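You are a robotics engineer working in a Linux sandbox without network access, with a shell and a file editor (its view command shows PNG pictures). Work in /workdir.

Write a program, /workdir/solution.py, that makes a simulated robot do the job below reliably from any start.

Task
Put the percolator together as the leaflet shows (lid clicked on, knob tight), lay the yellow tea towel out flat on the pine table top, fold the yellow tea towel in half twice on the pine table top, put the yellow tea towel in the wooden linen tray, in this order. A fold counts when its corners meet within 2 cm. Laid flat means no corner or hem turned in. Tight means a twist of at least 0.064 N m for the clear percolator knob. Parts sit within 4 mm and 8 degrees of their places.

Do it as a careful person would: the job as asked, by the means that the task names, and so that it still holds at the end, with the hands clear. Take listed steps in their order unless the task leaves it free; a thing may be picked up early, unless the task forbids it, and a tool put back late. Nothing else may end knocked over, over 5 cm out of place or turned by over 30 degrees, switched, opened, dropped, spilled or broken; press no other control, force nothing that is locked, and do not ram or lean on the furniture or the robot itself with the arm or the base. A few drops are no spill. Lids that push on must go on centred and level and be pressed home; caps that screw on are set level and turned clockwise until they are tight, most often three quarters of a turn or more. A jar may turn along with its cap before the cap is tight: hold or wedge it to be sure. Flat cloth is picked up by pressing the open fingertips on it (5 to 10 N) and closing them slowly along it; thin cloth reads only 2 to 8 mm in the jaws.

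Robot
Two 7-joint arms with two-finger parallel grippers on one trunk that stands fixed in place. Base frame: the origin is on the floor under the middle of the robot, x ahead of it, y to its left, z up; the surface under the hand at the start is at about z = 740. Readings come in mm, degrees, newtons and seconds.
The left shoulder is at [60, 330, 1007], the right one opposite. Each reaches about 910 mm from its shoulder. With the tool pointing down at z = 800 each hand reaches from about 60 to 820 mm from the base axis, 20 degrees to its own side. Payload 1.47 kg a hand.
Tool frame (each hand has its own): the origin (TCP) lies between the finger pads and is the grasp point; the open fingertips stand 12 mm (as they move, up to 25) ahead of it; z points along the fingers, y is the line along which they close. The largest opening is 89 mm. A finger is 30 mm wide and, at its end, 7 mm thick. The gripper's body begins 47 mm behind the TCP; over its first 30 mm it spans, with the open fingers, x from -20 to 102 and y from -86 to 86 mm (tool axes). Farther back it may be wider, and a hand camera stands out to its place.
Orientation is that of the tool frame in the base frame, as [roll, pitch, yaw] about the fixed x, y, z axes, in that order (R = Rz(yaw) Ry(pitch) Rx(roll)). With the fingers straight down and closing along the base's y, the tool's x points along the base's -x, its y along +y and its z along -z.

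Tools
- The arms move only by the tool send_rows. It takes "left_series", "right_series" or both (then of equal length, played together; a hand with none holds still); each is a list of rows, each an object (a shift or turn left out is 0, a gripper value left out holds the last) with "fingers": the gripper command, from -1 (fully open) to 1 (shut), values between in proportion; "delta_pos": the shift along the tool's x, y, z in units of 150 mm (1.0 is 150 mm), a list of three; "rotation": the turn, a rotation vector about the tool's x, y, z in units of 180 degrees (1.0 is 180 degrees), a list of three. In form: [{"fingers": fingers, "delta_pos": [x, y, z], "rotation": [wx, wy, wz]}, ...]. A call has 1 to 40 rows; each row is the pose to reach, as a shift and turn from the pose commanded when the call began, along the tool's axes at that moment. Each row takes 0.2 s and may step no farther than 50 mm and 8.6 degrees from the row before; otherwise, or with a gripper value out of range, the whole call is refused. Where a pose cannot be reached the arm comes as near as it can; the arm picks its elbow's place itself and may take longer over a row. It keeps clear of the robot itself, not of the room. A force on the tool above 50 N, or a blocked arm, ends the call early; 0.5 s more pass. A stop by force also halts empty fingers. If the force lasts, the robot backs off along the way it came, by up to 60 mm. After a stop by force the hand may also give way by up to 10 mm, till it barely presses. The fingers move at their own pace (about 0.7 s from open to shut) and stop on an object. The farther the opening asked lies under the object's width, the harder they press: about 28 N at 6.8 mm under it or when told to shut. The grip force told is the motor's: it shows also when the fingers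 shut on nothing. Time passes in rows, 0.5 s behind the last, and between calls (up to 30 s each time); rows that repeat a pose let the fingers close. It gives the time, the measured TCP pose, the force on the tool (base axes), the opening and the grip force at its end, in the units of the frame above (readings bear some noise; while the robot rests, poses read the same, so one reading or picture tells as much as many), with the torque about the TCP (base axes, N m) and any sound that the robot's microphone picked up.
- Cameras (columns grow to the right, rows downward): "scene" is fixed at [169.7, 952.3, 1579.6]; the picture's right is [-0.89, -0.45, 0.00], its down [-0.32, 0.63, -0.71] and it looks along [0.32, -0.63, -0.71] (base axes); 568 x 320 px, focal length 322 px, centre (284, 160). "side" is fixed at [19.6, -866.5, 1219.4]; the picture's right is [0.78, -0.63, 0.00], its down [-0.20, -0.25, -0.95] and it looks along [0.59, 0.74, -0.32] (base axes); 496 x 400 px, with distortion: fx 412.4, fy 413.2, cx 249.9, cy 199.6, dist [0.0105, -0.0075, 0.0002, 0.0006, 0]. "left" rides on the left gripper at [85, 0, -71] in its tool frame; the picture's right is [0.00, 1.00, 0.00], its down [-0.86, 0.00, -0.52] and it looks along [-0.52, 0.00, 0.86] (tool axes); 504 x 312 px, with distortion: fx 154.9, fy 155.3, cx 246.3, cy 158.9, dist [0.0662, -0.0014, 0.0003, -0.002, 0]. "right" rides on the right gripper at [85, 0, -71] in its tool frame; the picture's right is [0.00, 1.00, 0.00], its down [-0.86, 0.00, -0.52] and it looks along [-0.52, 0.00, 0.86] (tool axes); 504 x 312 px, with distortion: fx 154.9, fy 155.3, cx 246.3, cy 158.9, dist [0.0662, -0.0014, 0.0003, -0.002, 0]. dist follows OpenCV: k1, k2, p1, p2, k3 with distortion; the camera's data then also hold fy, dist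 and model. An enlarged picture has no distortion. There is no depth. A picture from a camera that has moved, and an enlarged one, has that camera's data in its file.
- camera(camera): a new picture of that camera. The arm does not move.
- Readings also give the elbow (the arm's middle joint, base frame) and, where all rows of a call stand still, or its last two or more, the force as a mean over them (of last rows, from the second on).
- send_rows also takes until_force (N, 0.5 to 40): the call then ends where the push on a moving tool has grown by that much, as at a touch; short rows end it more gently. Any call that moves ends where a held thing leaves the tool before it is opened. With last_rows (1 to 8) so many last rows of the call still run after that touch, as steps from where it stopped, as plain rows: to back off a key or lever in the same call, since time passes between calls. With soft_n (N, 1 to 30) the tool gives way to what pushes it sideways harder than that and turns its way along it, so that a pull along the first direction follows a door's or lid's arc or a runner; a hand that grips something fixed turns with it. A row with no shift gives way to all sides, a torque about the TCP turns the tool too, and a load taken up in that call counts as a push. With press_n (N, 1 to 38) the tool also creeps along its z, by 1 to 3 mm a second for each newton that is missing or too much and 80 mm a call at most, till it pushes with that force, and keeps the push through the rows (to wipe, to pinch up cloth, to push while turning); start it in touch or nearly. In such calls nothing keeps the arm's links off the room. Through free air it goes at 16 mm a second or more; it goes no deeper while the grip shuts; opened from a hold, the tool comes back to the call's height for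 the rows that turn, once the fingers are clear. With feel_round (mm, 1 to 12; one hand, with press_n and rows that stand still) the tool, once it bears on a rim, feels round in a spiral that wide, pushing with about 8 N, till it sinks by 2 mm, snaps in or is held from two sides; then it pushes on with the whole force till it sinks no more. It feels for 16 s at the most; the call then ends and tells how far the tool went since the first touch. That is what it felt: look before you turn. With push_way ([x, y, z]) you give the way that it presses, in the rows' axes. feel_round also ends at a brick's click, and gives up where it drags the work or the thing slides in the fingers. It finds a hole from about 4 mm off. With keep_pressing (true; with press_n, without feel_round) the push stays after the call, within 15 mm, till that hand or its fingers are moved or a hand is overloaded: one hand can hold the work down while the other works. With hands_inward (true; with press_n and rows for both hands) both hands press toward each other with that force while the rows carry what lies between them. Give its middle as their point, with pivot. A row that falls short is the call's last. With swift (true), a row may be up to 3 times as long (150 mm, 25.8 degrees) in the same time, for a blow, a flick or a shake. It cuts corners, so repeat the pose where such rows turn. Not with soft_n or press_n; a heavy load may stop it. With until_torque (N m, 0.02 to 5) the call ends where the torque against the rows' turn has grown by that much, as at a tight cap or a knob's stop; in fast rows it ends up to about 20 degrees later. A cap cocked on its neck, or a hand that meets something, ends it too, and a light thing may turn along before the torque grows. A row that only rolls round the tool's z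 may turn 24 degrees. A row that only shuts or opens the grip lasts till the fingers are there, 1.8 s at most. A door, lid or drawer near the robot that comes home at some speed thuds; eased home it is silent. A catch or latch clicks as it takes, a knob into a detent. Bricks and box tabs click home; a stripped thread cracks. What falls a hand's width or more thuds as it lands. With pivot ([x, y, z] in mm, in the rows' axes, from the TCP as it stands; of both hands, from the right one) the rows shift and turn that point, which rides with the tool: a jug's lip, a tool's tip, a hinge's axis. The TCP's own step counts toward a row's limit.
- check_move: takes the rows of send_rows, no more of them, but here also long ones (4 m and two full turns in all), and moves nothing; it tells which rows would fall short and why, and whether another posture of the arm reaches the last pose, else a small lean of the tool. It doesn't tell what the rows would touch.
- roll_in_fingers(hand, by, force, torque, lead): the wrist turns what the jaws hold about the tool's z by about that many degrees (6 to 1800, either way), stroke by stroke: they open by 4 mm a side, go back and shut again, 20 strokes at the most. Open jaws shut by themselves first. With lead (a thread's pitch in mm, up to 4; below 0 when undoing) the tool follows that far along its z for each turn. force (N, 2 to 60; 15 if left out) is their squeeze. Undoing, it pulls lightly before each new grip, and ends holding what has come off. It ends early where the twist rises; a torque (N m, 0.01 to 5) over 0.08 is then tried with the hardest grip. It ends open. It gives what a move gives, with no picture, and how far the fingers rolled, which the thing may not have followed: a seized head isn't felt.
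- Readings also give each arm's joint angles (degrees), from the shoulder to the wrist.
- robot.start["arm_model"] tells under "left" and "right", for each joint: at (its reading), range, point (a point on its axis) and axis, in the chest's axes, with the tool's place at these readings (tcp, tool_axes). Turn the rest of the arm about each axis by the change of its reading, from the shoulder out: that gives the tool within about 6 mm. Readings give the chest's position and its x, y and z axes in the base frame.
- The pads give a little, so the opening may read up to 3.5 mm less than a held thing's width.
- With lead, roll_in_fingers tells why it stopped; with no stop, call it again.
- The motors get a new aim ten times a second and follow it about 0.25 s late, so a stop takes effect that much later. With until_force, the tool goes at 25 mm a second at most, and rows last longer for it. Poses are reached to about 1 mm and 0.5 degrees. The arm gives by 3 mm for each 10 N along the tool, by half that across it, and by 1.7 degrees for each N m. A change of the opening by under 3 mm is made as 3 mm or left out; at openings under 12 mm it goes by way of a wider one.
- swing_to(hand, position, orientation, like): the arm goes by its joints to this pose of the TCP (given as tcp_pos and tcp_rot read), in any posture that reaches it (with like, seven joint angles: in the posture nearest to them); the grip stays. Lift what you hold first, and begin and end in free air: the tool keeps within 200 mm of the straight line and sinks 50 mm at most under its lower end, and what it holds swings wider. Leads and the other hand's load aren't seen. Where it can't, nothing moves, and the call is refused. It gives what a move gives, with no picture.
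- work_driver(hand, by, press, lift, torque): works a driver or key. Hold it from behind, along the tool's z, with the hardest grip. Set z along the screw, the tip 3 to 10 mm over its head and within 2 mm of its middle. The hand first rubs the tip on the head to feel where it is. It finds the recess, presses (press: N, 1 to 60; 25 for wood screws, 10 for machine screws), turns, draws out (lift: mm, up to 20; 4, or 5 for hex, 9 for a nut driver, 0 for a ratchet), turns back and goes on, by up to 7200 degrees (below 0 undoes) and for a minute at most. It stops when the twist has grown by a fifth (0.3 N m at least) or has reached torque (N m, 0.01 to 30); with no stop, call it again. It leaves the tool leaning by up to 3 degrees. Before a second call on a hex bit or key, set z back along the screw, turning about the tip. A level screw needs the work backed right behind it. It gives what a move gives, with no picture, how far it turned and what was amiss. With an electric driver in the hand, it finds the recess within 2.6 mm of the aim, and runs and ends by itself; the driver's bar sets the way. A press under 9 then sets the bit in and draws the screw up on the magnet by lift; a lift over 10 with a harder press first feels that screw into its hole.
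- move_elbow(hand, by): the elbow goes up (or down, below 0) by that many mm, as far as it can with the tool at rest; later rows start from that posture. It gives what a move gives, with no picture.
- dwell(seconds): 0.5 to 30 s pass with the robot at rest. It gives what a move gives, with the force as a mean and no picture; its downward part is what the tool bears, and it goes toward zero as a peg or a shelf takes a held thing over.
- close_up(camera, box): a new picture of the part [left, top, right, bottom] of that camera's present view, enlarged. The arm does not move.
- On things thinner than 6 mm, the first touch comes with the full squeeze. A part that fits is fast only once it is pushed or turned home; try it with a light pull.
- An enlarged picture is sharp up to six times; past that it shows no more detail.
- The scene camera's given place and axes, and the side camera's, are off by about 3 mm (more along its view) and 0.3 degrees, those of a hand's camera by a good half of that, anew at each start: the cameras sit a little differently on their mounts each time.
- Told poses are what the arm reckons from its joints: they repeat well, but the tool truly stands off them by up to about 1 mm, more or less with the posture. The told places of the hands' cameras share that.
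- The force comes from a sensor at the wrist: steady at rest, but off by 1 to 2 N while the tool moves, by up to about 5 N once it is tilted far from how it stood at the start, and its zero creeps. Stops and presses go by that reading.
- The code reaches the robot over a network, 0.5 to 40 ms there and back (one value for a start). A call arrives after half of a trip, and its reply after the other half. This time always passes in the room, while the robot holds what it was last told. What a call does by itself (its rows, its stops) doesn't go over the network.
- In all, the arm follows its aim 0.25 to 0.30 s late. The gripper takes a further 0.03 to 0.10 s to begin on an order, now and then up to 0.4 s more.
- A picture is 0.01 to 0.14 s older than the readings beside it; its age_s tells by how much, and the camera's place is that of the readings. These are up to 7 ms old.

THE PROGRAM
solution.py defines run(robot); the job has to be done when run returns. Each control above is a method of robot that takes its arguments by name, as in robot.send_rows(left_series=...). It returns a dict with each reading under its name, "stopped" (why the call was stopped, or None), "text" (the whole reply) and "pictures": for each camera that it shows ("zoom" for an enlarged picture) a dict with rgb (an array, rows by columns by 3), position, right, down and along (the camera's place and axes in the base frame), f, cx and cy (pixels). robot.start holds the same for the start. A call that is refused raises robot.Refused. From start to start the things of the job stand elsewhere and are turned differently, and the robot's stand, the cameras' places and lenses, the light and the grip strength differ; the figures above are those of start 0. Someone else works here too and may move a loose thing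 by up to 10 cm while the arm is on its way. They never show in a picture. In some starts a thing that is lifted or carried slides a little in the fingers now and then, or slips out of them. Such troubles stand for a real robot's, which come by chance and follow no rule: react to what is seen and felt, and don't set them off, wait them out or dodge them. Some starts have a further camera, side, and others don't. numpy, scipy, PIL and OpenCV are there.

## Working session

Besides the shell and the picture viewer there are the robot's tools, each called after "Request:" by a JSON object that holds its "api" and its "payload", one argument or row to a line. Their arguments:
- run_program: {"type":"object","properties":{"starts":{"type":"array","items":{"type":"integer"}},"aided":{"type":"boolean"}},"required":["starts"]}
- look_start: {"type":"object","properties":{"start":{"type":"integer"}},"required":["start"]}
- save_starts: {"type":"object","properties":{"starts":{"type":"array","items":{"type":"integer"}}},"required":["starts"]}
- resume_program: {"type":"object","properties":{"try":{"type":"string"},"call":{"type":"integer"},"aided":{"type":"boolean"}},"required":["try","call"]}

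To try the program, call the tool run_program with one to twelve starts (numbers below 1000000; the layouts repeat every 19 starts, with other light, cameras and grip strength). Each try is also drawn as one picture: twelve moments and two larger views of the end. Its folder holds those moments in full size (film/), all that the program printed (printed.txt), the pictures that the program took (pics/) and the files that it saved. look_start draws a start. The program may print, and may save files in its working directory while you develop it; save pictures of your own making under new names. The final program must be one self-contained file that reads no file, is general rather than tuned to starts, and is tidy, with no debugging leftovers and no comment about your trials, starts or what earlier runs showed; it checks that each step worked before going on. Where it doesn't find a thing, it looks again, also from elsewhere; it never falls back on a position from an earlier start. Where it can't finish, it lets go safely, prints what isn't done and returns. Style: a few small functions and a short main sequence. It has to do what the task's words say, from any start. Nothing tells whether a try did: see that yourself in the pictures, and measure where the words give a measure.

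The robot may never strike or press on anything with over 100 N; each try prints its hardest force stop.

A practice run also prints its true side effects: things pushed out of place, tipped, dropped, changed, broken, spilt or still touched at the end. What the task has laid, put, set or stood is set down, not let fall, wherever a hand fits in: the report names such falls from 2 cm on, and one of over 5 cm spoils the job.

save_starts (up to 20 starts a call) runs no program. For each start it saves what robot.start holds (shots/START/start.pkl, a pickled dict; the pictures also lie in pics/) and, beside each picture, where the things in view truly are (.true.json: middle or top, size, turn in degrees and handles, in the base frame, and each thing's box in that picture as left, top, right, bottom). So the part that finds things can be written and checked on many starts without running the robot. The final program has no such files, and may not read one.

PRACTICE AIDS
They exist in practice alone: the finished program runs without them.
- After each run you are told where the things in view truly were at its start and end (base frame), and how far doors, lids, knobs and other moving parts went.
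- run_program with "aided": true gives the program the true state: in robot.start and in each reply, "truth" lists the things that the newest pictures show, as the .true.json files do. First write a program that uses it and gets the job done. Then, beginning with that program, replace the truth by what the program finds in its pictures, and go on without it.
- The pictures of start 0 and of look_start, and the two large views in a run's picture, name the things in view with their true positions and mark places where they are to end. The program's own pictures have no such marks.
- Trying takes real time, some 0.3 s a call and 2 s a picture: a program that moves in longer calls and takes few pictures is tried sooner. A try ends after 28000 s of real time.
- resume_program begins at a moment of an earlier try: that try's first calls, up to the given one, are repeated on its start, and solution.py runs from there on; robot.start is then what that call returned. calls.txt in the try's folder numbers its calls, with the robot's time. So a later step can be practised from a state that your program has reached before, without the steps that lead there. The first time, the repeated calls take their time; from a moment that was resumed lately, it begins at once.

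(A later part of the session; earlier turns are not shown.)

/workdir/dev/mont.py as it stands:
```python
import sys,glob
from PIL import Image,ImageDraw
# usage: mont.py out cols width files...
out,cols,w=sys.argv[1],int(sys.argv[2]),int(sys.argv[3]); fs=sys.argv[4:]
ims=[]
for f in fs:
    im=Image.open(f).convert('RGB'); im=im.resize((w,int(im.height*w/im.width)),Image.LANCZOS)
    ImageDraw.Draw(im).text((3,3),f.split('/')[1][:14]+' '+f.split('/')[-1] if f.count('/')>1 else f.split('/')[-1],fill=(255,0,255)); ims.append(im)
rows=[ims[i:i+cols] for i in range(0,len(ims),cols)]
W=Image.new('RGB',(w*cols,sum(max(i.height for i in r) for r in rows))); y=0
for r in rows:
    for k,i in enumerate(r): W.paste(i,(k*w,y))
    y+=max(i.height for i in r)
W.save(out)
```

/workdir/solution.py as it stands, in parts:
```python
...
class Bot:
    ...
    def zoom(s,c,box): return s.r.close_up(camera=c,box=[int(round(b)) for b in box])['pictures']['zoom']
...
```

```bash
cd /workdir; cat > dev/p0_head.py <<'E'
"""Assemble the percolator, then spread, fold and put away the tea towel."""
import cv2
import numpy as np
from scipy import ndimage
from scipy.optimize import least_squares
from scipy.spatial.transform import Rotation

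HANDS = ("left", "right")
SIDE = {"left": 1.0, "right": -1.0}
OPEN = 89.0


class Failed(Exception):
    """A step could not be done."""


def unit(v):
    v = np.asarray(v, float)
    return v / np.linalg.norm(v)


def norm(v):
    return float(np.linalg.norm(v))


def heading(v):
    return float(np.degrees(np.arctan2(v[1], v[0])))


def toward(angle):
    return np.array([np.cos(np.radians(angle)), np.sin(np.radians(angle))])


def wrap(angle, period=360.0):
    return (angle + period / 2) % period - period / 2


E
cat > dev/p1_arms.py <<'E'
# ---------------------------------------------------------------- moving the arms

def pose(xy, z, yaw, lean=(0.0, 0.0)):
    """A hand pose: place, turn about the vertical, and the way the fingers lean (degrees).

    At yaw 0 the fingers close along y and the camera is on the robot's side."""
    return np.array([xy[0], xy[1], z, yaw, lean[0], lean[1]], float)


def axes_of(p):
    lean = Rotation.from_rotvec([p[5], -p[4], 0.0], degrees=True)
    return (lean * Rotation.from_euler("z", p[3], degrees=True)).as_matrix() @ np.diag([-1.0, 1.0, -1.0])


def raised(p, dz):
    return p + [0, 0, dz, 0, 0, 0]


class Arms:
    """The robot's controls, with poses in the base frame."""

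    def __init__(self, robot):
        self.robot = robot
        self.now = robot.start if "left_tcp_pos" in robot.start else robot.dwell(seconds=0.5)
        self.shoulder = {h: np.array(self.now["chest position"][:2]) + [60.0, 330.0 * SIDE[h]] for h in HANDS}

    def axes(self, hand):
        return Rotation.from_euler("xyz", self.now[hand + "_tcp_rot"], degrees=True).as_matrix()

    def place(self, hand):
        return np.array(self.now[hand + "_tcp_pos"], float)

    def gap(self, hand):
        return self.now[hand + "_finger_gap"]

    def force(self, hand):
        return np.array(self.now[hand + "_contact_force"], float)

    def wrist(self, hand, xy, yaw):
        """The last joint's angle that this yaw takes with the elbow up."""
        return SIDE[hand] * (yaw - heading(np.asarray(xy[:2]) - self.shoulder[hand])) - 180.0

    def pose(self, hand):
        axes, place = self.axes(hand), self.place(hand)
        flat = axes[:2, 2]
        lean = flat / max(norm(flat), 1e-9) * np.degrees(np.arctan2(norm(flat), -axes[2, 2]))
        yaw = heading((axes @ axes_of(pose(place, 0, 0)).T)[:, 0] if norm(lean) < 1e-6 else
                      Rotation.from_rotvec([-lean[1], lean[0], 0], degrees=True).apply(-axes[:, 0]))
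        turns = round((self.now[hand + "_joint angles"][6] - self.wrist(hand, place, yaw)) / 360.0)
        return pose(place, place[2], yaw + SIDE[hand] * 360.0 * turns, lean)

    def easy_yaw(self, hand, xy, yaw, period=360.0, wrist=0.0):
        """The yaw, give or take whole periods, that leaves the last joint nearest to `wrist`."""
        return yaw - SIDE[hand] * period * round((self.wrist(hand, xy, yaw) - wrist) / period)

    def rows(self, hand, poses, gaps):
        place, axes = self.place(hand), self.axes(hand)
        rows = []
        for p, gap in zip(poses, gaps):
            row = {"delta_pos": (axes.T @ (p[:3] - place) / 150.0).tolist(),
                   "rotation": (Rotation.from_matrix(axes.T @ axes_of(p)).as_rotvec() / np.pi).tolist()}
            if gap is not None:
                row["fingers"] = float(np.clip(1.0 - 2.0 * gap / OPEN, -1.0, 1.0))
            rows.append(row)
        return rows

    def trace(self, ways, speed):
        """Cut each hand's way points into rows that the hands play together."""
        last = {h: self.pose(h) for h in ways}
        out = {h: [] for h in ways}
        for goals in zip(*ways.values()):
            steps = [g - last[h] for h, g in zip(ways, goals)]
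            count = max(max(norm(s[:3]) / (0.2 * speed), (abs(s[3]) + norm(s[4:])) / 8.0 if norm(s[4:]) > 1.5
                            or norm(s[:3]) > 3 else abs(s[3]) / 8.0) for s in steps)
            count = max(1, int(np.ceil(count)))
            for h, s in zip(ways, steps):
                out[h] += [last[h] + s * k / count for k in range(1, count + 1)]
                last[h] = last[h] + s
        return out

    def move(self, ways, speed=220.0, gap=None, **options):
        """Take one or both hands through their way points; returns why it stopped, or None."""
        ways = {h: np.atleast_2d(w) for h, w in ways.items()}
        poses = self.trace(ways, speed)
        total = len(next(iter(poses.values())))
        size = int(np.ceil(total / np.ceil(total / 40)))
        for first in range(0, total, size):
            part = {h + "_series": self.rows(h, p[first:first + size], [gap] * size) for h, p in poses.items()}
            self.now = self.robot.send_rows(**part, **options)
            if self.now["stopped"]:
                break
        return self.now["stopped"]

    def fingers(self, hands, gaps, **options):
        rows = [{"fingers": float(np.clip(1.0 - 2.0 * g / OPEN, -1.0, 1.0))} for g in np.atleast_1d(gaps)]
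        self.now = self.robot.send_rows(**{h + "_series": rows for h in hands}, **options)

    def swing(self, hand, goal):
        """Go by the joints, and arrive with the elbow up."""
        reach = heading(goal[:2] - self.shoulder[hand]) * -SIDE[hand]
        like = [reach, 5.0, 0.0, 105.0, 0.0, 75.0, float(np.clip(self.wrist(hand, goal, goal[3]), -170, 170))]
        turn = Rotation.from_matrix(axes_of(goal)).as_euler("xyz", degrees=True)
        self.now = self.robot.swing_to(hand=hand, position=goal[:3].tolist(), orientation=turn.tolist(), like=like)

    def wait(self, seconds):
        self.now = self.robot.dwell(seconds=seconds)

    def picture(self, camera):
        return View(self.robot.camera(camera=camera)["pictures"][camera])

    def enlarge(self, camera, box):
        return View(self.robot.close_up(camera=camera, box=[int(round(b)) for b in box])["pictures"]["zoom"])


E
cat > dev/p2_view.py <<'E'
# ---------------------------------------------------------------- pictures

class View:
    """A picture with its camera."""

    def __init__(self, picture):
        self.rgb = picture["rgb"]
        self.eye = np.array(picture["position"], float)
        self.axes = np.array([picture["right"], picture["down"], picture["along"]], float)
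        self.focal = np.array([picture["f"], picture.get("fy", picture["f"])], float)
        self.centre = np.array([picture["cx"], picture["cy"]], float)
        self.dist = np.array(picture.get("dist", np.zeros(5)), float)
        self.size = np.array(self.rgb.shape[1::-1])

    def project(self, points):
        local = (np.asarray(points, float) - self.eye) @ self.axes.T
        depth = np.maximum(local[..., 2], 1e-3)
        x, y = local[..., 0] / depth, local[..., 1] / depth
        k1, k2, p1, p2, _ = self.dist
        r2 = np.minimum(x * x + y * y, 9.0)
        gain = 1 + k1 * r2 + k2 * r2 * r2
        bent = np.stack([x * gain + 2 * p1 * x * y + p2 * (r2 + 2 * x * x),
                         y * gain + p1 * (r2 + 2 * y * y) + 2 * p2 * x * y], -1)
        return bent * self.focal + self.centre - 0.5

    def rays(self, pixels):
        flat = (np.asarray(pixels, float).reshape(-1, 1, 2) + 0.5 - self.centre) / self.focal
        flat = cv2.undistortPoints(flat, np.eye(3), self.dist).reshape(-1, 2)
        return np.c_[flat, np.ones(len(flat))] @ self.axes

    def on_level(self, pixels, z):
        rays = self.rays(pixels)
        return self.eye + rays * ((z - self.eye[2]) / rays[:, 2:])

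    def box_round(self, points):
        """The part of the picture that holds these points."""
        pixels = self.project(points).reshape(-1, 2)
        return np.r_[np.maximum(pixels.min(0), 0), np.minimum(pixels.max(0), self.size)]


E
cat > dev/dbg.py <<'E'
import time as _time, pickle as _pickle
np.set_printoptions(precision=1, suppress=True, linewidth=200)
_T0 = _time.time()
def log(*a):
    with open('log.txt', 'a') as f: print(f'[{_time.time()-_T0:5.0f}]', *a, file=f)
def say(arms, tag, *hands):
    n = arms.now
    for h in hands or HANDS:
        log(tag, 't', n['t'], h[0], arms.pose(h), 'F', arms.force(h), 'gap', arms.gap(h), n[h + '_gripper_force'], 'q', np.array(n[h + '_joint angles']).round(0).astype(int), (n['stopped'] or '')[:90], *[f'{k[:25]}: {str(v)[:110]}' for k, v in n.items() if ('reach' in k and k.startswith(h)) or 'sound' in k or 'hear' in k])
_TRUTH = {}
def truth(robot, *cams):
    for c in cams:
        r = robot.camera(camera=c)
        for t in r.get('truth', []): _TRUTH[t['name']] = t
    return _TRUTH
def corners(robot, cam='scene'):
    _TRUTH.pop('yellow tea towel', None)
    for c in (cam, 'side', 'right', 'left'):
        t = truth(robot, c).get('yellow tea towel')
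        if t: break
    log('towel', np.array(t['own_corners']).astype(int).tolist(), 'open', t['lies_open'], 'top', t['top_z'])
    return np.array(t['own_corners'])
def cube(c, r):
    return np.array(c, float) + np.array([[i, j, k] for i in (-1, 1) for j in (-1, 1) for k in (-1, 1)]) * r
def snap(arms, cam, c, r):
    try:
        v = arms.picture(cam); return arms.enlarge(cam, v.box_round(cube(c, r)))
    except Exception as e: log('snap', e)

E
cat > dev/e3.py <<'E'
def pinch(arms, h, xy, yaw, gap=36):
    arms.move({h: [pose(xy, 860, yaw), pose(xy, 775, yaw)]}, gap=gap)
    arms.move({h: pose(xy, 755, yaw)}, speed=40, until_force=4); say(arms, 'touch', h)
    arms.fingers([h], [gap, gap, 0, 0], press_n=7); say(arms, 'shut', h)
    arms.fingers([h], [0, 0]); say(arms, 'shut2', h)
def run(robot):
    a = Arms(robot); T = {t['name']: t for t in robot.start['truth']}
    say(a, 'start')
    a.swing('left', pose((380, 330), 1050, 45)); a.swing('right', pose((380, -330), 1050, -45)); say(a, 'home')
    T.update(truth(robot, 'right', 'left'))
    y0 = T['pine table top']['top'][1]; x0 = T['pine table top']['top'][0] - 405
    L = T['linen box']; c = np.array(L['top'][:2]); ang = L['yaw'] + 90
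    g = c + toward(ang - 90) * 109.5
    yaw = a.easy_yaw('right', g, ang, wrist=60)
    # grip the right wall, slide
    yaw = a.easy_yaw('right', g, ang, 180, wrist=0)
    a.move({'right': [pose(g, 900, yaw), pose(g, 785, yaw)]}, gap=45); a.fingers(['right'], 0); say(a, 'wall', 'right')
    g2 = np.array([x0 + 190, y0 - 497 - 70])
    a.move({'right': pose(g2, 785, yaw - ang)}, speed=80); say(a, 'slid', 'right')
    a.fingers(['right'], 45); a.move({'right': pose(g2, 900, yaw - ang)})
    a.picture('right')
    a.move({'right': pose(g2 + [0, -60], 790, yaw - ang)}, gap=0); a.move({'right': pose(g2 + [0, -60], 700, yaw - ang)}, speed=40, until_force=4); say(a, 'green', 'right')
    a.move({'right': pose(g2 + [0, -60], 900, yaw - ang)})
    K = corners(robot); log(truth(robot, 'right').get('linen box'))
    C = np.array(_TRUTH['yellow tea towel']['centre'])
    mid = y0 - 497 + 155 + 245
    for h, k in (('right', 3), ('left', 2)):
        d = unit((C - K[k])[:2]); g = K[k][:2] + 18 * d
        yaw = a.easy_yaw(h, g, heading(d), 180, wrist=-70)
        a.move({h: pose(g, 900, yaw)})
        pinch(a, h, g, yaw)
        a.move({h: pose(g + [0, 40 * SIDE[h]], 800, yaw)})
        K = corners(robot)
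    ways = {h: [raised(a.pose(h), 150), pose((400, mid + 150 * SIDE[h]), 1130, 45 * SIDE[h])] for h in HANDS}
    a.move(ways, speed=150); say(a, 'up'); corners(robot)
    snap(a, 'scene', (400, mid, 1000), 200); snap(a, 'side', (400, mid, 1000), 200)
    a.move({h: pose((400, mid + 230 * SIDE[h]), 1130, 45 * SIDE[h]) for h in HANDS}, speed=30, until_force=3); say(a, 'taut'); corners(robot)
    snap(a, 'scene', (400, mid, 1000), 200); snap(a, 'side', (400, mid, 1000), 200)
    w = (a.place('left')[1] - a.place('right')[1]) / 2 - 4
    def both(*xz): return {h: [pose((x, mid + w * SIDE[h]), z, 45 * SIDE[h]) for x, z in xz] for h in HANDS}
    a.move(both((x0 + 10, 1100), (x0 - 10, 1040), (x0 + 60, 980), (x0 + 200, 860), (x0 + 300, 790), (x0 + 320, 770)), speed=120); say(a, 'laid')
    a.fingers(HANDS, 40); a.move(both((x0 + 320, 900)))
    a.move({'left': pose((380, 400), 1050, 45), 'right': pose((x0 + 130, mid), 1100, 0)}, gap=89); say(a, 'look'); corners(robot)
    snap(a, 'right', (x0 + 180, mid, 740), (200, 260, 0))
E
mk(){ cat dev/p0_head.py dev/p1_arms.py dev/p2_view.py dev/dbg.py $1 > solution.py; }; mk dev/e3.py; python3 -c "import solution"
```

```text
(no output)
```

Request:
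{"api": "run_program", "payload": {
  "starts": [0,4,5,7,10,12],
  "aided": true
}}

```text
start 0: the program ran to its end; ended at 62 s after 48 calls; force stops 0; side effects: linen box was pushed out of place; picture: runs/005_start0/film.png
truly, at the start (base frame, mm): percolator pot middle [642.0, 453.0, 802.0], turned -110.0 degrees; pump stem middle [478.0, 328.0, 808.0], turned -87.0 degrees; grounds basket middle [470.0, 421.0, 764.0], turned -87.0 degrees; spreader plate middle [367.0, 337.0, 750.0], turned -87.0 degrees; percolator lid middle [365.0, 462.0, 756.0], turned -87.0 degrees; clear percolator knob middle [468.0, 510.0, 758.0], turned -87.0 degrees; yellow tea towel middle [495.0, 66.0, 764.0], its own corners [[411.0, -12.0, 741.0], [472.0, 118.0, 741.0], [432.0, 136.0, 741.0], [576.0, -43.0, 741.0]], 21% lying open; pine table top top [670.0, 98.0, 740.0], turned 90.0 degrees; linen box top [506.0, -154.0, 746.0], turned -92.0 degrees; wooden linen tray middle [506.0, -154.0, 762.0], turned -92.0 degrees; draining tray middle [415.0, 415.0, 746.0], turned -87.0 degrees; percolator leaflet middle [770.0, 98.0, 873.0], turned -90.0 degrees
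truly, at the end (base frame, mm): percolator pot middle [642.0, 453.0, 802.0], turned -110.0 degrees; pump stem middle [478.0, 328.0, 808.0], turned -87.0 degrees; grounds basket middle [470.0, 421.0, 764.0], turned -87.0 degrees; spreader plate middle [367.0, 337.0, 750.0], turned -87.0 degrees; percolator lid middle [365.0, 462.0, 756.0], turned -87.0 degrees; clear percolator knob middle [468.0, 510.0, 758.0], turned -87.0 degrees; yellow tea towel middle [526.0, 45.0, 749.0], its own corners [[324.0, -40.0, 741.0], [496.0, 216.0, 741.0], [620.0, 198.0, 745.0], [592.0, -200.0, 741.0]], 53% lying open; pine table top top [670.0, 98.0, 740.0], turned 90.0 degrees; linen box top [456.0, -358.0, 746.0], turned -90.0 degrees; draining tray middle [415.0, 415.0, 746.0], turned -87.0 degrees

start 4: the program ran to its end; ended at 59 s after 48 calls; force stops 0; side effects: linen box was pushed out of place; picture: runs/005_start4/film.png
truly, at the start (base frame, mm): percolator pot middle [597.0, 314.0, 802.0], turned -53.0 degrees; pump stem middle [441.0, 218.0, 808.0], turned -92.0 degrees; grounds basket middle [442.0, 311.0, 764.0], turned -92.0 degrees; spreader plate middle [332.0, 237.0, 750.0], turned -92.0 degrees; percolator lid middle [341.0, 362.0, 756.0], turned -92.0 degrees; clear percolator knob middle [448.0, 400.0, 758.0], turned -92.0 degrees; yellow tea towel middle [431.0, -59.0, 765.0], its own corners [[345.0, -129.0, 741.0], [420.0, 2.0, 741.0], [378.0, 32.0, 744.0], [528.0, -143.0, 741.0]], 20% lying open; pine table top top [670.0, -2.0, 740.0], turned 90.0 degrees; linen box top [485.0, -324.0, 746.0], turned -85.0 degrees; wooden linen tray middle [485.0, -324.0, 762.0], turned -85.0 degrees; draining tray middle [387.0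, 310.0, 746.0], turned -92.0 degrees; percolator leaflet middle [766.0, -23.0, 873.0], turned -91.0 degrees
truly, at the end (base frame, mm): percolator pot middle [597.0, 314.0, 802.0], turned -53.0 degrees; pump stem middle [441.0, 218.0, 808.0], turned -92.0 degrees; grounds basket middle [442.0, 311.0, 764.0], turned -92.0 degrees; spreader plate middle [332.0, 237.0, 750.0], turned -92.0 degrees; percolator lid middle [341.0, 362.0, 756.0], turned -92.0 degrees; clear percolator knob middle [448.0, 400.0, 758.0], turned -92.0 degrees; yellow tea towel middle [442.0, -126.0, 745.0], its own corners [[376.0, -238.0, 741.0], [257.0, 51.0, 741.0], [592.0, 74.0, 741.0], [574.0, -275.0, 743.0]], 73% lying open; pine table top top [670.0, -2.0, 740.0], turned 90.0 degrees; linen box top [456.0, -461.0, 746.0], turned -90.0 degrees; draining tray middle [387.0, 310.0, 746.0], turned -92.0 degrees; swivel spout middle [700.0, 555.0, 792.0], turned -90.0 degrees

start 5: the program ran to its end; ended at 65 s after 48 calls; force stops 0; side effects: linen box was pushed out of place; picture: runs/005_start5/film.png
truly, at the start (base frame, mm): percolator pot middle [557.0, 432.0, 802.0], turned 156.0 degrees; pump stem middle [402.0, 332.0, 808.0], turned -88.0 degrees; grounds basket middle [396.0, 425.0, 764.0], turned -88.0 degrees; spreader plate middle [291.0, 343.0, 750.0], turned -88.0 degrees; percolator lid middle [291.0, 468.0, 756.0], turned -88.0 degrees; clear percolator knob middle [395.0, 514.0, 758.0], turned -88.0 degrees; yellow tea towel middle [452.0, 87.0, 769.0], its own corners [[370.0, 15.0, 741.0], [440.0, 128.0, 741.0], [395.0, 168.0, 741.0], [536.0, 1.0, 741.0]], 19% lying open; pine table top top [620.0, 98.0, 740.0], turned 90.0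 degrees; linen box top [436.0, -236.0, 746.0], turned -94.0 degrees; percolator leaflet middle [714.0, 105.0, 873.0], turned -89.0 degrees; draining tray middle [341.0, 420.0, 746.0], turned -88.0 degrees; wooden linen tray middle [436.0, -236.0, 762.0], turned -94.0 degrees; swivel spout middle [650.0, 655.0, 792.0], turned -90.0 degrees
truly, at the end (base frame, mm): percolator pot middle [557.0, 432.0, 802.0], turned 156.0 degrees; pump stem middle [402.0, 332.0, 808.0], turned -88.0 degrees; grounds basket middle [396.0, 425.0, 764.0], turned -88.0 degrees; spreader plate middle [291.0, 343.0, 750.0], turned -88.0 degrees; percolator lid middle [291.0, 468.0, 756.0], turned -88.0 degrees; clear percolator knob middle [395.0, 514.0, 758.0], turned -88.0 degrees; yellow tea towel middle [369.0, 163.0, 752.0], its own corners [[383.0, 235.0, 750.0], [491.0, 226.0, 741.0], [549.0, 192.0, 749.0], [276.0, 29.0, 741.0]], 26% lying open; pine table top top [620.0, 98.0, 740.0], turned 90.0 degrees; linen box top [405.0, -360.0, 746.0], turned -90.0 degrees; draining tray middle [341.0, 420.0, 746.0], turned -88.0 degrees

start 7: the program ran to its end; ended at 64 s after 48 calls; force stops 0; side effects: linen box was pushed out of place; picture: runs/005_start7/film.png
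truly, at the start (base frame, mm): percolator pot middle [583.0, 284.0, 802.0], turned 156.0 degrees; pump stem middle [394.0, 192.0, 808.0], turned -94.0 degrees; grounds basket middle [398.0, 285.0, 764.0], turned -94.0 degrees; spreader plate middle [286.0, 215.0, 750.0], turned -94.0 degrees; percolator lid middle [299.0, 340.0, 756.0], turned -94.0 degrees; clear percolator knob middle [408.0, 374.0, 758.0], turned -94.0 degrees; yellow tea towel middle [450.0, -7.0, 768.0], its own corners [[366.0, -70.0, 741.0], [448.0, 29.0, 741.0], [396.0, 70.0, 741.0], [527.0, -123.0, 741.0]], 20% lying open; pine table top top [620.0, -2.0, 740.0], turned 90.0 degrees; linen box top [399.0, -338.0, 746.0], turned -98.0 degrees; draining tray middle [343.0, 286.0, 746.0], turned -94.0 degrees; percolator leaflet middle [697.0, -21.0, 873.0], turned -93.0 degrees; wooden linen tray middle [399.0, -338.0, 762.0], turned -98.0 degrees
truly, at the end (base frame, mm): percolator pot middle [583.0, 284.0, 802.0], turned 156.0 degrees; pump stem middle [394.0, 192.0, 808.0], turned -94.0 degrees; grounds basket middle [398.0, 285.0, 764.0], turned -94.0 degrees; spreader plate middle [286.0, 215.0, 750.0], turned -94.0 degrees; percolator lid middle [299.0, 340.0, 756.0], turned -94.0 degrees; clear percolator knob middle [408.0, 374.0, 758.0], turned -94.0 degrees; yellow tea towel middle [371.0, -276.0, 753.0], its own corners [[237.0, -264.0, 750.0], [451.0, -100.0, 742.0], [435.0, -245.0, 742.0], [550.0, -324.0, 756.0]], 33% lying open; pine table top top [620.0, -2.0, 740.0], turned 90.0 degrees; linen box top [403.0, -465.0, 746.0], turned -92.0 degrees; draining tray middle [343.0, 286.0, 746.0], turned -94.0 degrees; swivel spout middle [650.0, 555.0, 792.0], turned -90.0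 degrees; spout rest middle [653.0, 555.0, 763.0], turned -90.0 degrees; nylon bearing ring middle [555.0, 655.0, 744.0], turned -90.0 degrees; percolator leaflet middle [697.0, -21.0, 873.0], turned -93.0 degrees

start 10: the program ran to its end; ended at 59 s after 48 calls; force stops 0; side effects: linen box was pushed out of place; picture: runs/005_start10/film.png
truly, at the start (base frame, mm): percolator pot middle [586.0, 320.0, 802.0], turned -130.0 degrees; pump stem middle [397.0, 204.0, 808.0], turned -96.0 degrees; grounds basket middle [404.0, 297.0, 764.0], turned -96.0 degrees; spreader plate middle [289.0, 231.0, 750.0], turned -96.0 degrees; percolator lid middle [307.0, 355.0, 756.0], turned -96.0 degrees; clear percolator knob middle [417.0, 385.0, 758.0], turned -96.0 degrees; yellow tea towel middle [428.0, -73.0, 770.0], its own corners [[344.0, -139.0, 741.0], [419.0, -15.0, 741.0], [374.0, 5.0, 741.0], [510.0, -164.0, 741.0]], 19% lying open; pine table top top [620.0, -2.0, 740.0], turned 90.0 degrees; linen box top [379.0, -332.0, 746.0], turned -85.0 degrees; draining tray middle [349.0, 300.0, 746.0], turned -96.0 degrees; wooden linen tray middle [379.0, -332.0, 762.0], turned -85.0 degrees; percolator leaflet middle [700.0, -25.0, 873.0], turned -92.0 degrees
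truly, at the end (base frame, mm): percolator pot middle [586.0, 320.0, 802.0], turned -130.0 degrees; pump stem middle [397.0, 204.0, 808.0], turned -96.0 degrees; grounds basket middle [404.0, 297.0, 764.0], turned -96.0 degrees; spreader plate middle [289.0, 231.0, 750.0], turned -96.0 degrees; percolator lid middle [307.0, 355.0, 756.0], turned -96.0 degrees; clear percolator knob middle [417.0, 385.0, 758.0], turned -96.0 degrees; yellow tea towel middle [385.0, -120.0, 743.0], its own corners [[264.0, -189.0, 741.0], [192.0, 52.0, 735.0], [524.0, 103.0, 741.0], [521.0, -303.0, 745.0]], 81% lying open; pine table top top [620.0, -2.0, 740.0], turned 90.0 degrees; linen box top [406.0, -458.0, 746.0], turned -89.0 degrees; draining tray middle [349.0, 300.0, 746.0], turned -96.0 degrees; swivel spout middle [650.0, 555.0, 792.0], turned -90.0 degrees; spout rest middle [653.0, 555.0, 763.0], turned -90.0 degrees; nylon bearing ring middle [555.0, 655.0, 744.0], turned -90.0 degrees

start 12: the program ran to its end; ended at 60 s after 48 calls; force stops 0; side effects: linen box was pushed out of place; picture: runs/005_start12/film.png
truly, at the start (base frame, mm): percolator pot middle [561.0, 339.0, 802.0], turned -48.0 degrees; pump stem middle [406.0, 251.0, 808.0], turned -87.0 degrees; grounds basket middle [399.0, 343.0, 764.0], turned -87.0 degrees; spreader plate middle [296.0, 260.0, 750.0], turned -87.0 degrees; percolator lid middle [293.0, 385.0, 756.0], turned -87.0 degrees; clear percolator knob middle [397.0, 432.0, 758.0], turned -87.0 degrees; yellow tea towel middle [452.0, -18.0, 765.0], its own corners [[366.0, -88.0, 741.0], [435.0, 27.0, 743.0], [410.0, 65.0, 742.0], [537.0, -123.0, 741.0]], 21% lying open; pine table top top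 [620.0, -2.0, 740.0], turned 90.0 degrees; linen box top [452.0, -253.0, 746.0], turned -83.0 degrees; wooden linen tray middle [452.0, -253.0, 762.0], turned -83.0 degrees; draining tray middle [344.0, 338.0, 746.0], turned -87.0 degrees; percolator leaflet middle [720.0, -2.0, 873.0], turned -90.0 degrees
truly, at the end (base frame, mm): percolator pot middle [561.0, 339.0, 802.0], turned -48.0 degrees; pump stem middle [406.0, 251.0, 808.0], turned -87.0 degrees; grounds basket middle [399.0, 343.0, 764.0], turned -87.0 degrees; spreader plate middle [296.0, 260.0, 750.0], turned -87.0 degrees; percolator lid middle [293.0, 385.0, 756.0], turned -87.0 degrees; clear percolator knob middle [397.0, 432.0, 758.0], turned -87.0 degrees; yellow tea towel middle [464.0, -49.0, 750.0], its own corners [[277.0, -117.0, 741.0], [383.0, 99.0, 748.0], [538.0, 87.0, 741.0], [512.0, -285.0, 744.0]], 46% lying open; pine table top top [620.0, -2.0, 740.0], turned 90.0 degrees; linen box top [404.0, -459.0, 746.0], turned -90.0 degrees; draining tray middle [344.0, 338.0, 746.0], turned -87.0 degrees; swivel spout middle [650.0, 555.0, 792.0], turned -90.0 degrees; spout rest middle [653.0, 555.0, 763.0], turned -90.0 degrees; nylon bearing ring middle [555.0, 655.0, 744.0], turned -90.0 degrees
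```

```bash
cd /workdir; ls runs/005_start0; cat runs/005_start0/log.txt | cut -c1-230; grep -h -E "taut|towel" runs/005_start{5,7}/log.txt | cut -c1-200; tail -qn1 runs/005*/log.txt | cut -c1-8; python3 dev/mont.py m0.png 5 340 $(for d in runs/005_start{0,4,10,12}; do ls $d/pics/*zoom.png; done)
```

```text
calls.txt
film
film.png
log.txt
pics
printed.txt
solution.py
[    0] start t 0.0 l [ 409.9  342.2 1068.1    0.     0.    -0. ] F [0. 0. 0.] gap 88.9 0.0 q [  77  -52  -50  121  -37   97 -144] 
[    0] start t 0.0 r [ 460.9  -37.5 1031.     0.    -0.     0. ] F [0. 0. 0.] gap 88.9 0.0 q [  24    4   12  102   -1   74 -143] 
[    3] home t 4.5 l [ 379.9  330.  1050.    44.9   -0.1    0.1] F [0.1 0.1 0. ] gap 88.9 0.1 q [   2  -31   -2  132   -1   79 -134] 
[    3] home t 4.5 r [ 380.4 -328.8 1049.8  -44.9   -0.     0.1] F [ 0.  -0.3 -0.2] gap 88.9 0.0 q [   2  -31   -1  132    0   79 -134] 
[   10] wall t 11.2 r [ 501.4 -266.3  785.  -182.     0.     0. ] F [ 0.1  0.5 -0.5] gap 5.9 27.1 q [-10  14  17 134  -8  33  16] 
[   14] slid t 15.2 r [ 455.4 -467.1  786.2 -180.3    0.     0. ] F [-0.3  0.4 -0.1] gap 5.9 27.5 q [-28  10   8 140  -3  31 -17] 
[   20] green t 21.5 r [ 454.4 -529.2  764.3 -179.9    0.1    0.2] F [ 0.1 -0.4  0.1] gap 0.0 21.7 q [-35  16   8 135  -4  29 -24] stopped in row 5 (right hand): the force on the tool changed by as much as was asked; the 
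[   22] towel [[411, -12, 741], [472, 118, 741], [432, 136, 741], [575, -46, 741]] open 0.21 top 828.0
[   22] {'name': 'linen box', 'top': [456.0, -358.0, 746.0], 'size': [213.0, 273.0], 'yaw': -90.0}
[   29] touch t 29.3 r [564.8 -31.1 766.4 -54.4  -0.1   0.2] F [0.4 0.3 1.2] gap 36.0 0.7 q [  5  42  30  98 -27  47 -78] stopped in row 3 (right hand): the force on the tool changed by as much as was asked; the 
[   37] shut t 31.2 r [566.1 -30.1 766.8 -54.3   0.3   0.5] F [-0.5  0.   7.4] gap 10.5 28.4 q [  5  42  30  98 -27  47 -78] 
[   42] shut2 t 32.2 r [566.1 -30.1 766.8 -54.3   0.3   0.5] F [-0.4 -0.2  7.3] gap 10.5 27.4 q [  5  42  30  98 -27  47 -78] 
[   47] towel [[411, -13, 741], [472, 118, 741], [451, 123, 745], [552, -91, 745]] open 0.23 top 819.0
[   61] touch t 38.3 l [461.9 109.  771.3 128.1   0.2   0.1] F [-0.6  0.   1.1] gap 35.7 0.3 q [  5  19  23 131 -14  32 -13] stopped in row 2 (left hand): the force on the tool changed by as much as was asked; the c
[   71] shut t 41.0 l [464.9 109.1 773.  127.7   0.5  -0.2] F [2.1 1.1 8. ] gap 2.8 27.4 q [  5  19  23 131 -14  32 -13] 
[   74] shut2 t 42.0 l [464.9 109.1 773.  127.7   0.5  -0.2] F [2.1 1.  7.9] gap 2.8 27.6 q [  5  19  23 131 -14  32 -13] 
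[   78] towel [[409, -13, 741], [450, 142, 741], [441, 181, 770], [552, -91, 744]] open 0.24 top 814.0
[   97] up t 46.9 l [ 399.4  152.4 1129.4   45.1    0.4   -0.2] F [ 0.3  0.1 -0.2] gap 2.8 28.4 q [   9  -18   15  108    5   89 -112] 
[   97] up t 46.9 r [ 400.3 -148.9 1130.3  -45.2   -0.1   -0.1] F [ 0.5  0.3 -0.7] gap 3.5 9.1 q [ -11  -20   31  107   10   91 -117] 
[   98] towel [[332, -33, 877], [377, 164, 1008], [417, 183, 1106], [393, -168, 1079]] open 0.21 top 1124.0
[  109] taut t 49.0 l [ 399.9  176.8 1129.2   44.8    0.2    0.1] F [-0.2 -2.5 -0.3] gap 2.8 27.6 q [   8  -20   13  110    4   90 -115] stopped in row 6 (left hand): the force on the tool changed by as much as was asked; the c
[  109] taut t 49.0 r [ 400.1 -174.3 1130.   -45.1   -0.1    0. ] F [ 0.3  2.8 -0.4] gap 3.5 8.7 q [ -13  -22   29  109   11   91 -121] stopped in row 6 (left hand): the force on the tool changed by as much as was asked; the c
[  110] towel [[363, -23, 892], [377, 202, 1011], [417, 207, 1106], [397, -186, 1074]] open 0.2 top 1124.0
[  135] laid t 55.5 l [585.4 171.7 773.2  45.   -0.2  -0.4] F [-1.9 -1.   7.8] gap 2.8 27.4 q [   6   31   12  110   -9   40 -112] 
[  135] laid t 55.5 r [ 586.1 -169.1  771.   -44.8    0.1    0. ] F [-0.4  1.2  1.2] gap 3.8 9.6 q [ -12   36   32  108  -27   43 -100] 
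[  148] look t 61.9 l [ 379.8  399.7 1050.4   44.9   -0.1    0.1] F [-0.2  0.5  0. ] gap 88.9 0.1 q [ -10  -30   -2  131   -1   79 -146] 
[  148] look t 61.9 r [ 397.     0.6 1100.     0.    -0.4   -0.2] F [ 0.2  0.3 -0.3] gap 88.9 0.1 q [ -12   -1   56   96    1   85 -136] 
[  149] towel [[324, -40, 741], [496, 216, 741], [620, 198, 745], [592, -200, 741]] open 0.53 top 785.0
[   19] towel [[370, 15, 741], [440, 128, 741], [395, 168, 741], [536, 1, 741]] open 0.19 top 840.0
[   55] towel [[370, 16, 741], [440, 127, 741], [418, 165, 746], [547, -18, 741]] open 0.21 top 823.0
[   84] towel [[371, 17, 741], [431, 175, 743], [414, 208, 788], [547, -23, 741]] open 0.23 top 816.0
[   98] towel [[357, -59, 824], [415, 150, 1059], [414, 163, 1121], [417, -146, 1036]] open 0.21 top 1126.0
[  108] taut t 52.4 l [ 401.   180.8 1130.5   45.2    0.1    0.1] F [-0.3  0.2 -0.3] gap 3.2 27.4 q [   7  -20   13  110    4   90 -115] stopped in row 7 (right hand): the force on the tool changed by
[  108] taut t 52.4 r [ 400.6 -179.6 1130.3  -45.1   -0.    -0.3] F [ 0.1  0.2 -0.1] gap 0.0 0.0 q [ -10  -22   26  109    9   91 -120] stopped in row 7 (right hand): the force on the tool changed by 
[  109] towel [[376, 253, 741], [422, 184, 1060], [414, 194, 1121], [399, 217, 753]] open 0.11 top 1121.0
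[  144] towel [[383, 235, 750], [491, 226, 741], [549, 192, 749], [276, 29, 741]] open 0.26 top 791.0
[   18] towel [[366, -70, 741], [448, 29, 741], [396, 70, 741], [527, -123, 741]] open 0.2 top 832.0
[   45] towel [[366, -68, 741], [448, 29, 741], [412, 59, 741], [519, -154, 788]] open 0.23 top 821.0
[   72] towel [[366, -70, 741], [448, 19, 741], [395, 81, 741], [519, -154, 788]] open 0.24 top 820.0
[   83] towel [[337, -195, 813], [428, -1, 741], [450, -140, 743], [404, -253, 1123]] open 0.26 top 1123.0
[   96] taut t 52.2 l [ 399.   131.3 1130.2   44.8   -0.1   -0.2] F [ 0.3 -0.5 -0.3] gap 0.0 20.7 q [   6  -16   20  106    6   90 -110] 
[   96] taut t 52.2 r [ 401.1 -329.3 1129.8  -45.1   -0.2   -0.1] F [ 0.   0.1 -0.2] gap 2.1 3.4 q [ -19  -26   14  114    6   91 -141] 
[   96] towel [[340, -284, 811], [405, -60, 741], [440, -197, 744], [406, -334, 1122]] open 0.26 top 1122.0
[  128] towel [[237, -264, 750], [451, -100, 742], [435, -245, 742], [550, -324, 756]] open 0.33 top 799.0
[  149] 
[  122] 
[  136] 
[  125] 
[  144] 
[  128] 
```

View /workdir/m0.png

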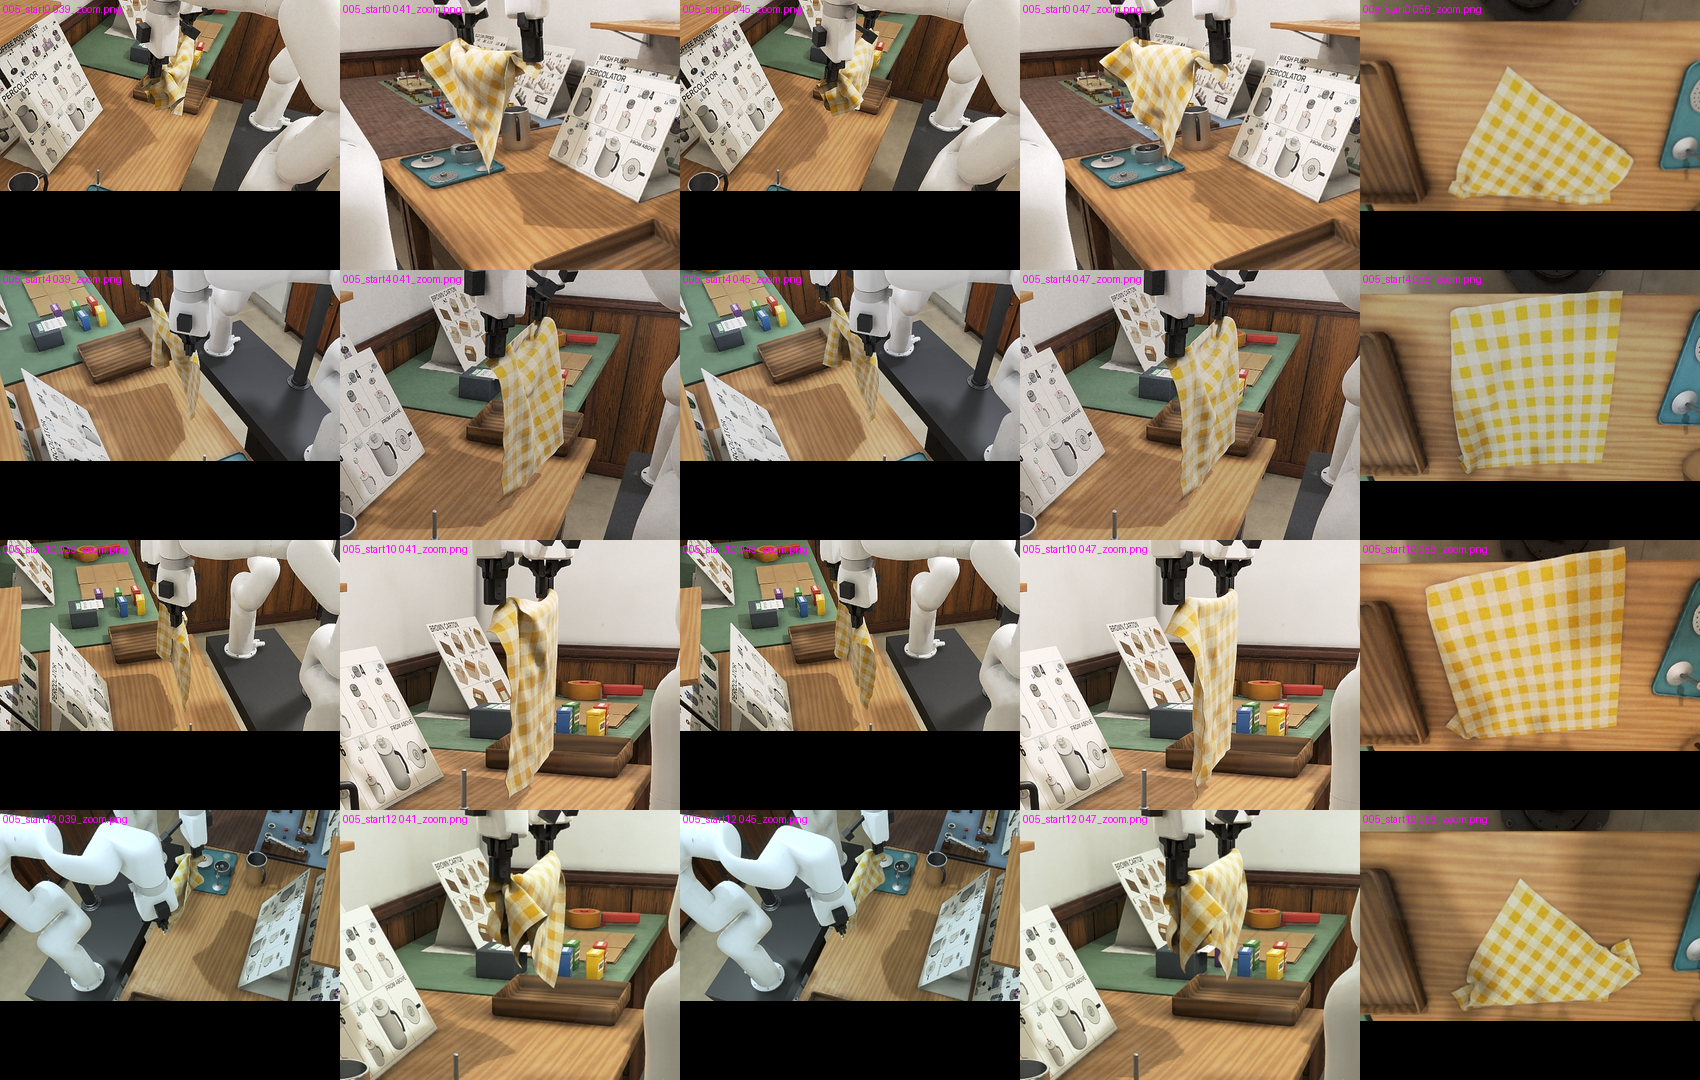

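```bash
cd /workdir
cat > dev/off.py <<'E'
import sys,json,glob,pickle,numpy as np,cv2
from PIL import Image
sys.path.insert(0,'/workdir')
def loadpic(f):
    d=json.load(open(f[:-4]+'.json')); d['rgb']=np.array(Image.open(f).convert('RGB')); return d
def ns(*parts):
    g={}
    for p in parts: exec(compile(open(f'/workdir/dev/{p}.py').read(),p,'exec'),g)
    return g
def sheet(ims,cols,out='/workdir/m0.png',w=None):
    ims=[cv2.cvtColor(i,cv2.COLOR_GRAY2RGB) if i.ndim==2 else i for i in ims]
    if w: ims=[cv2.resize(i,(w,int(i.shape[0]*w/i.shape[1])),interpolation=cv2.INTER_AREA) for i in ims]
    H=max(i.shape[0] for i in ims);W=max(i.shape[1] for i in ims); R=(len(ims)+cols-1)//cols
    o=np.zeros((H*R,W*cols,3),np.uint8)
    for k,i in enumerate(ims): o[k//cols*H:k//cols*H+i.shape[0],k%cols*W:k%cols*W+i.shape[1]]=i
    Image.fromarray(o).save(out)
def things(s):
    T={}
    for f in glob.glob(f'/workdir/shots/{s}/pics/*.true.json'):
        for t in json.load(open(f))['things']: T[t['name']]=t
    return T
E
cat > /tmp/t.py <<'E'
import sys; sys.path.insert(0,'/workdir/dev')
from off import *
fs=[sorted(glob.glob(d+'/pics/*zoom.png'))[-1] for d in sorted(glob.glob('runs/005*'))]+[sorted(glob.glob(d+'/pics/*zoom.png'))[0] for d in sorted(glob.glob('runs/004*'))]
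ims=[]
for f in fs:
    im=loadpic(f)['rgb']; L=np.log(cv2.GaussianBlur(im.astype(np.float32),(0,0),1)+4)
    a=L[...,0]-L[...,1]; b=L[...,1]-L[...,2]
    sc=np.zeros((250,400,3),np.uint8)+40
    x=np.clip((b+0.3)*200,0,399).astype(int).ravel(); y=np.clip(249-(a+0.2)*300,0,249).astype(int).ravel()
    sc[y,x]=im.reshape(-1,3)
    ims+=[cv2.resize(im,(400,250)),sc]
sheet(ims,4)
E
python3 /tmp/t.py
```

```text
(no output)
```

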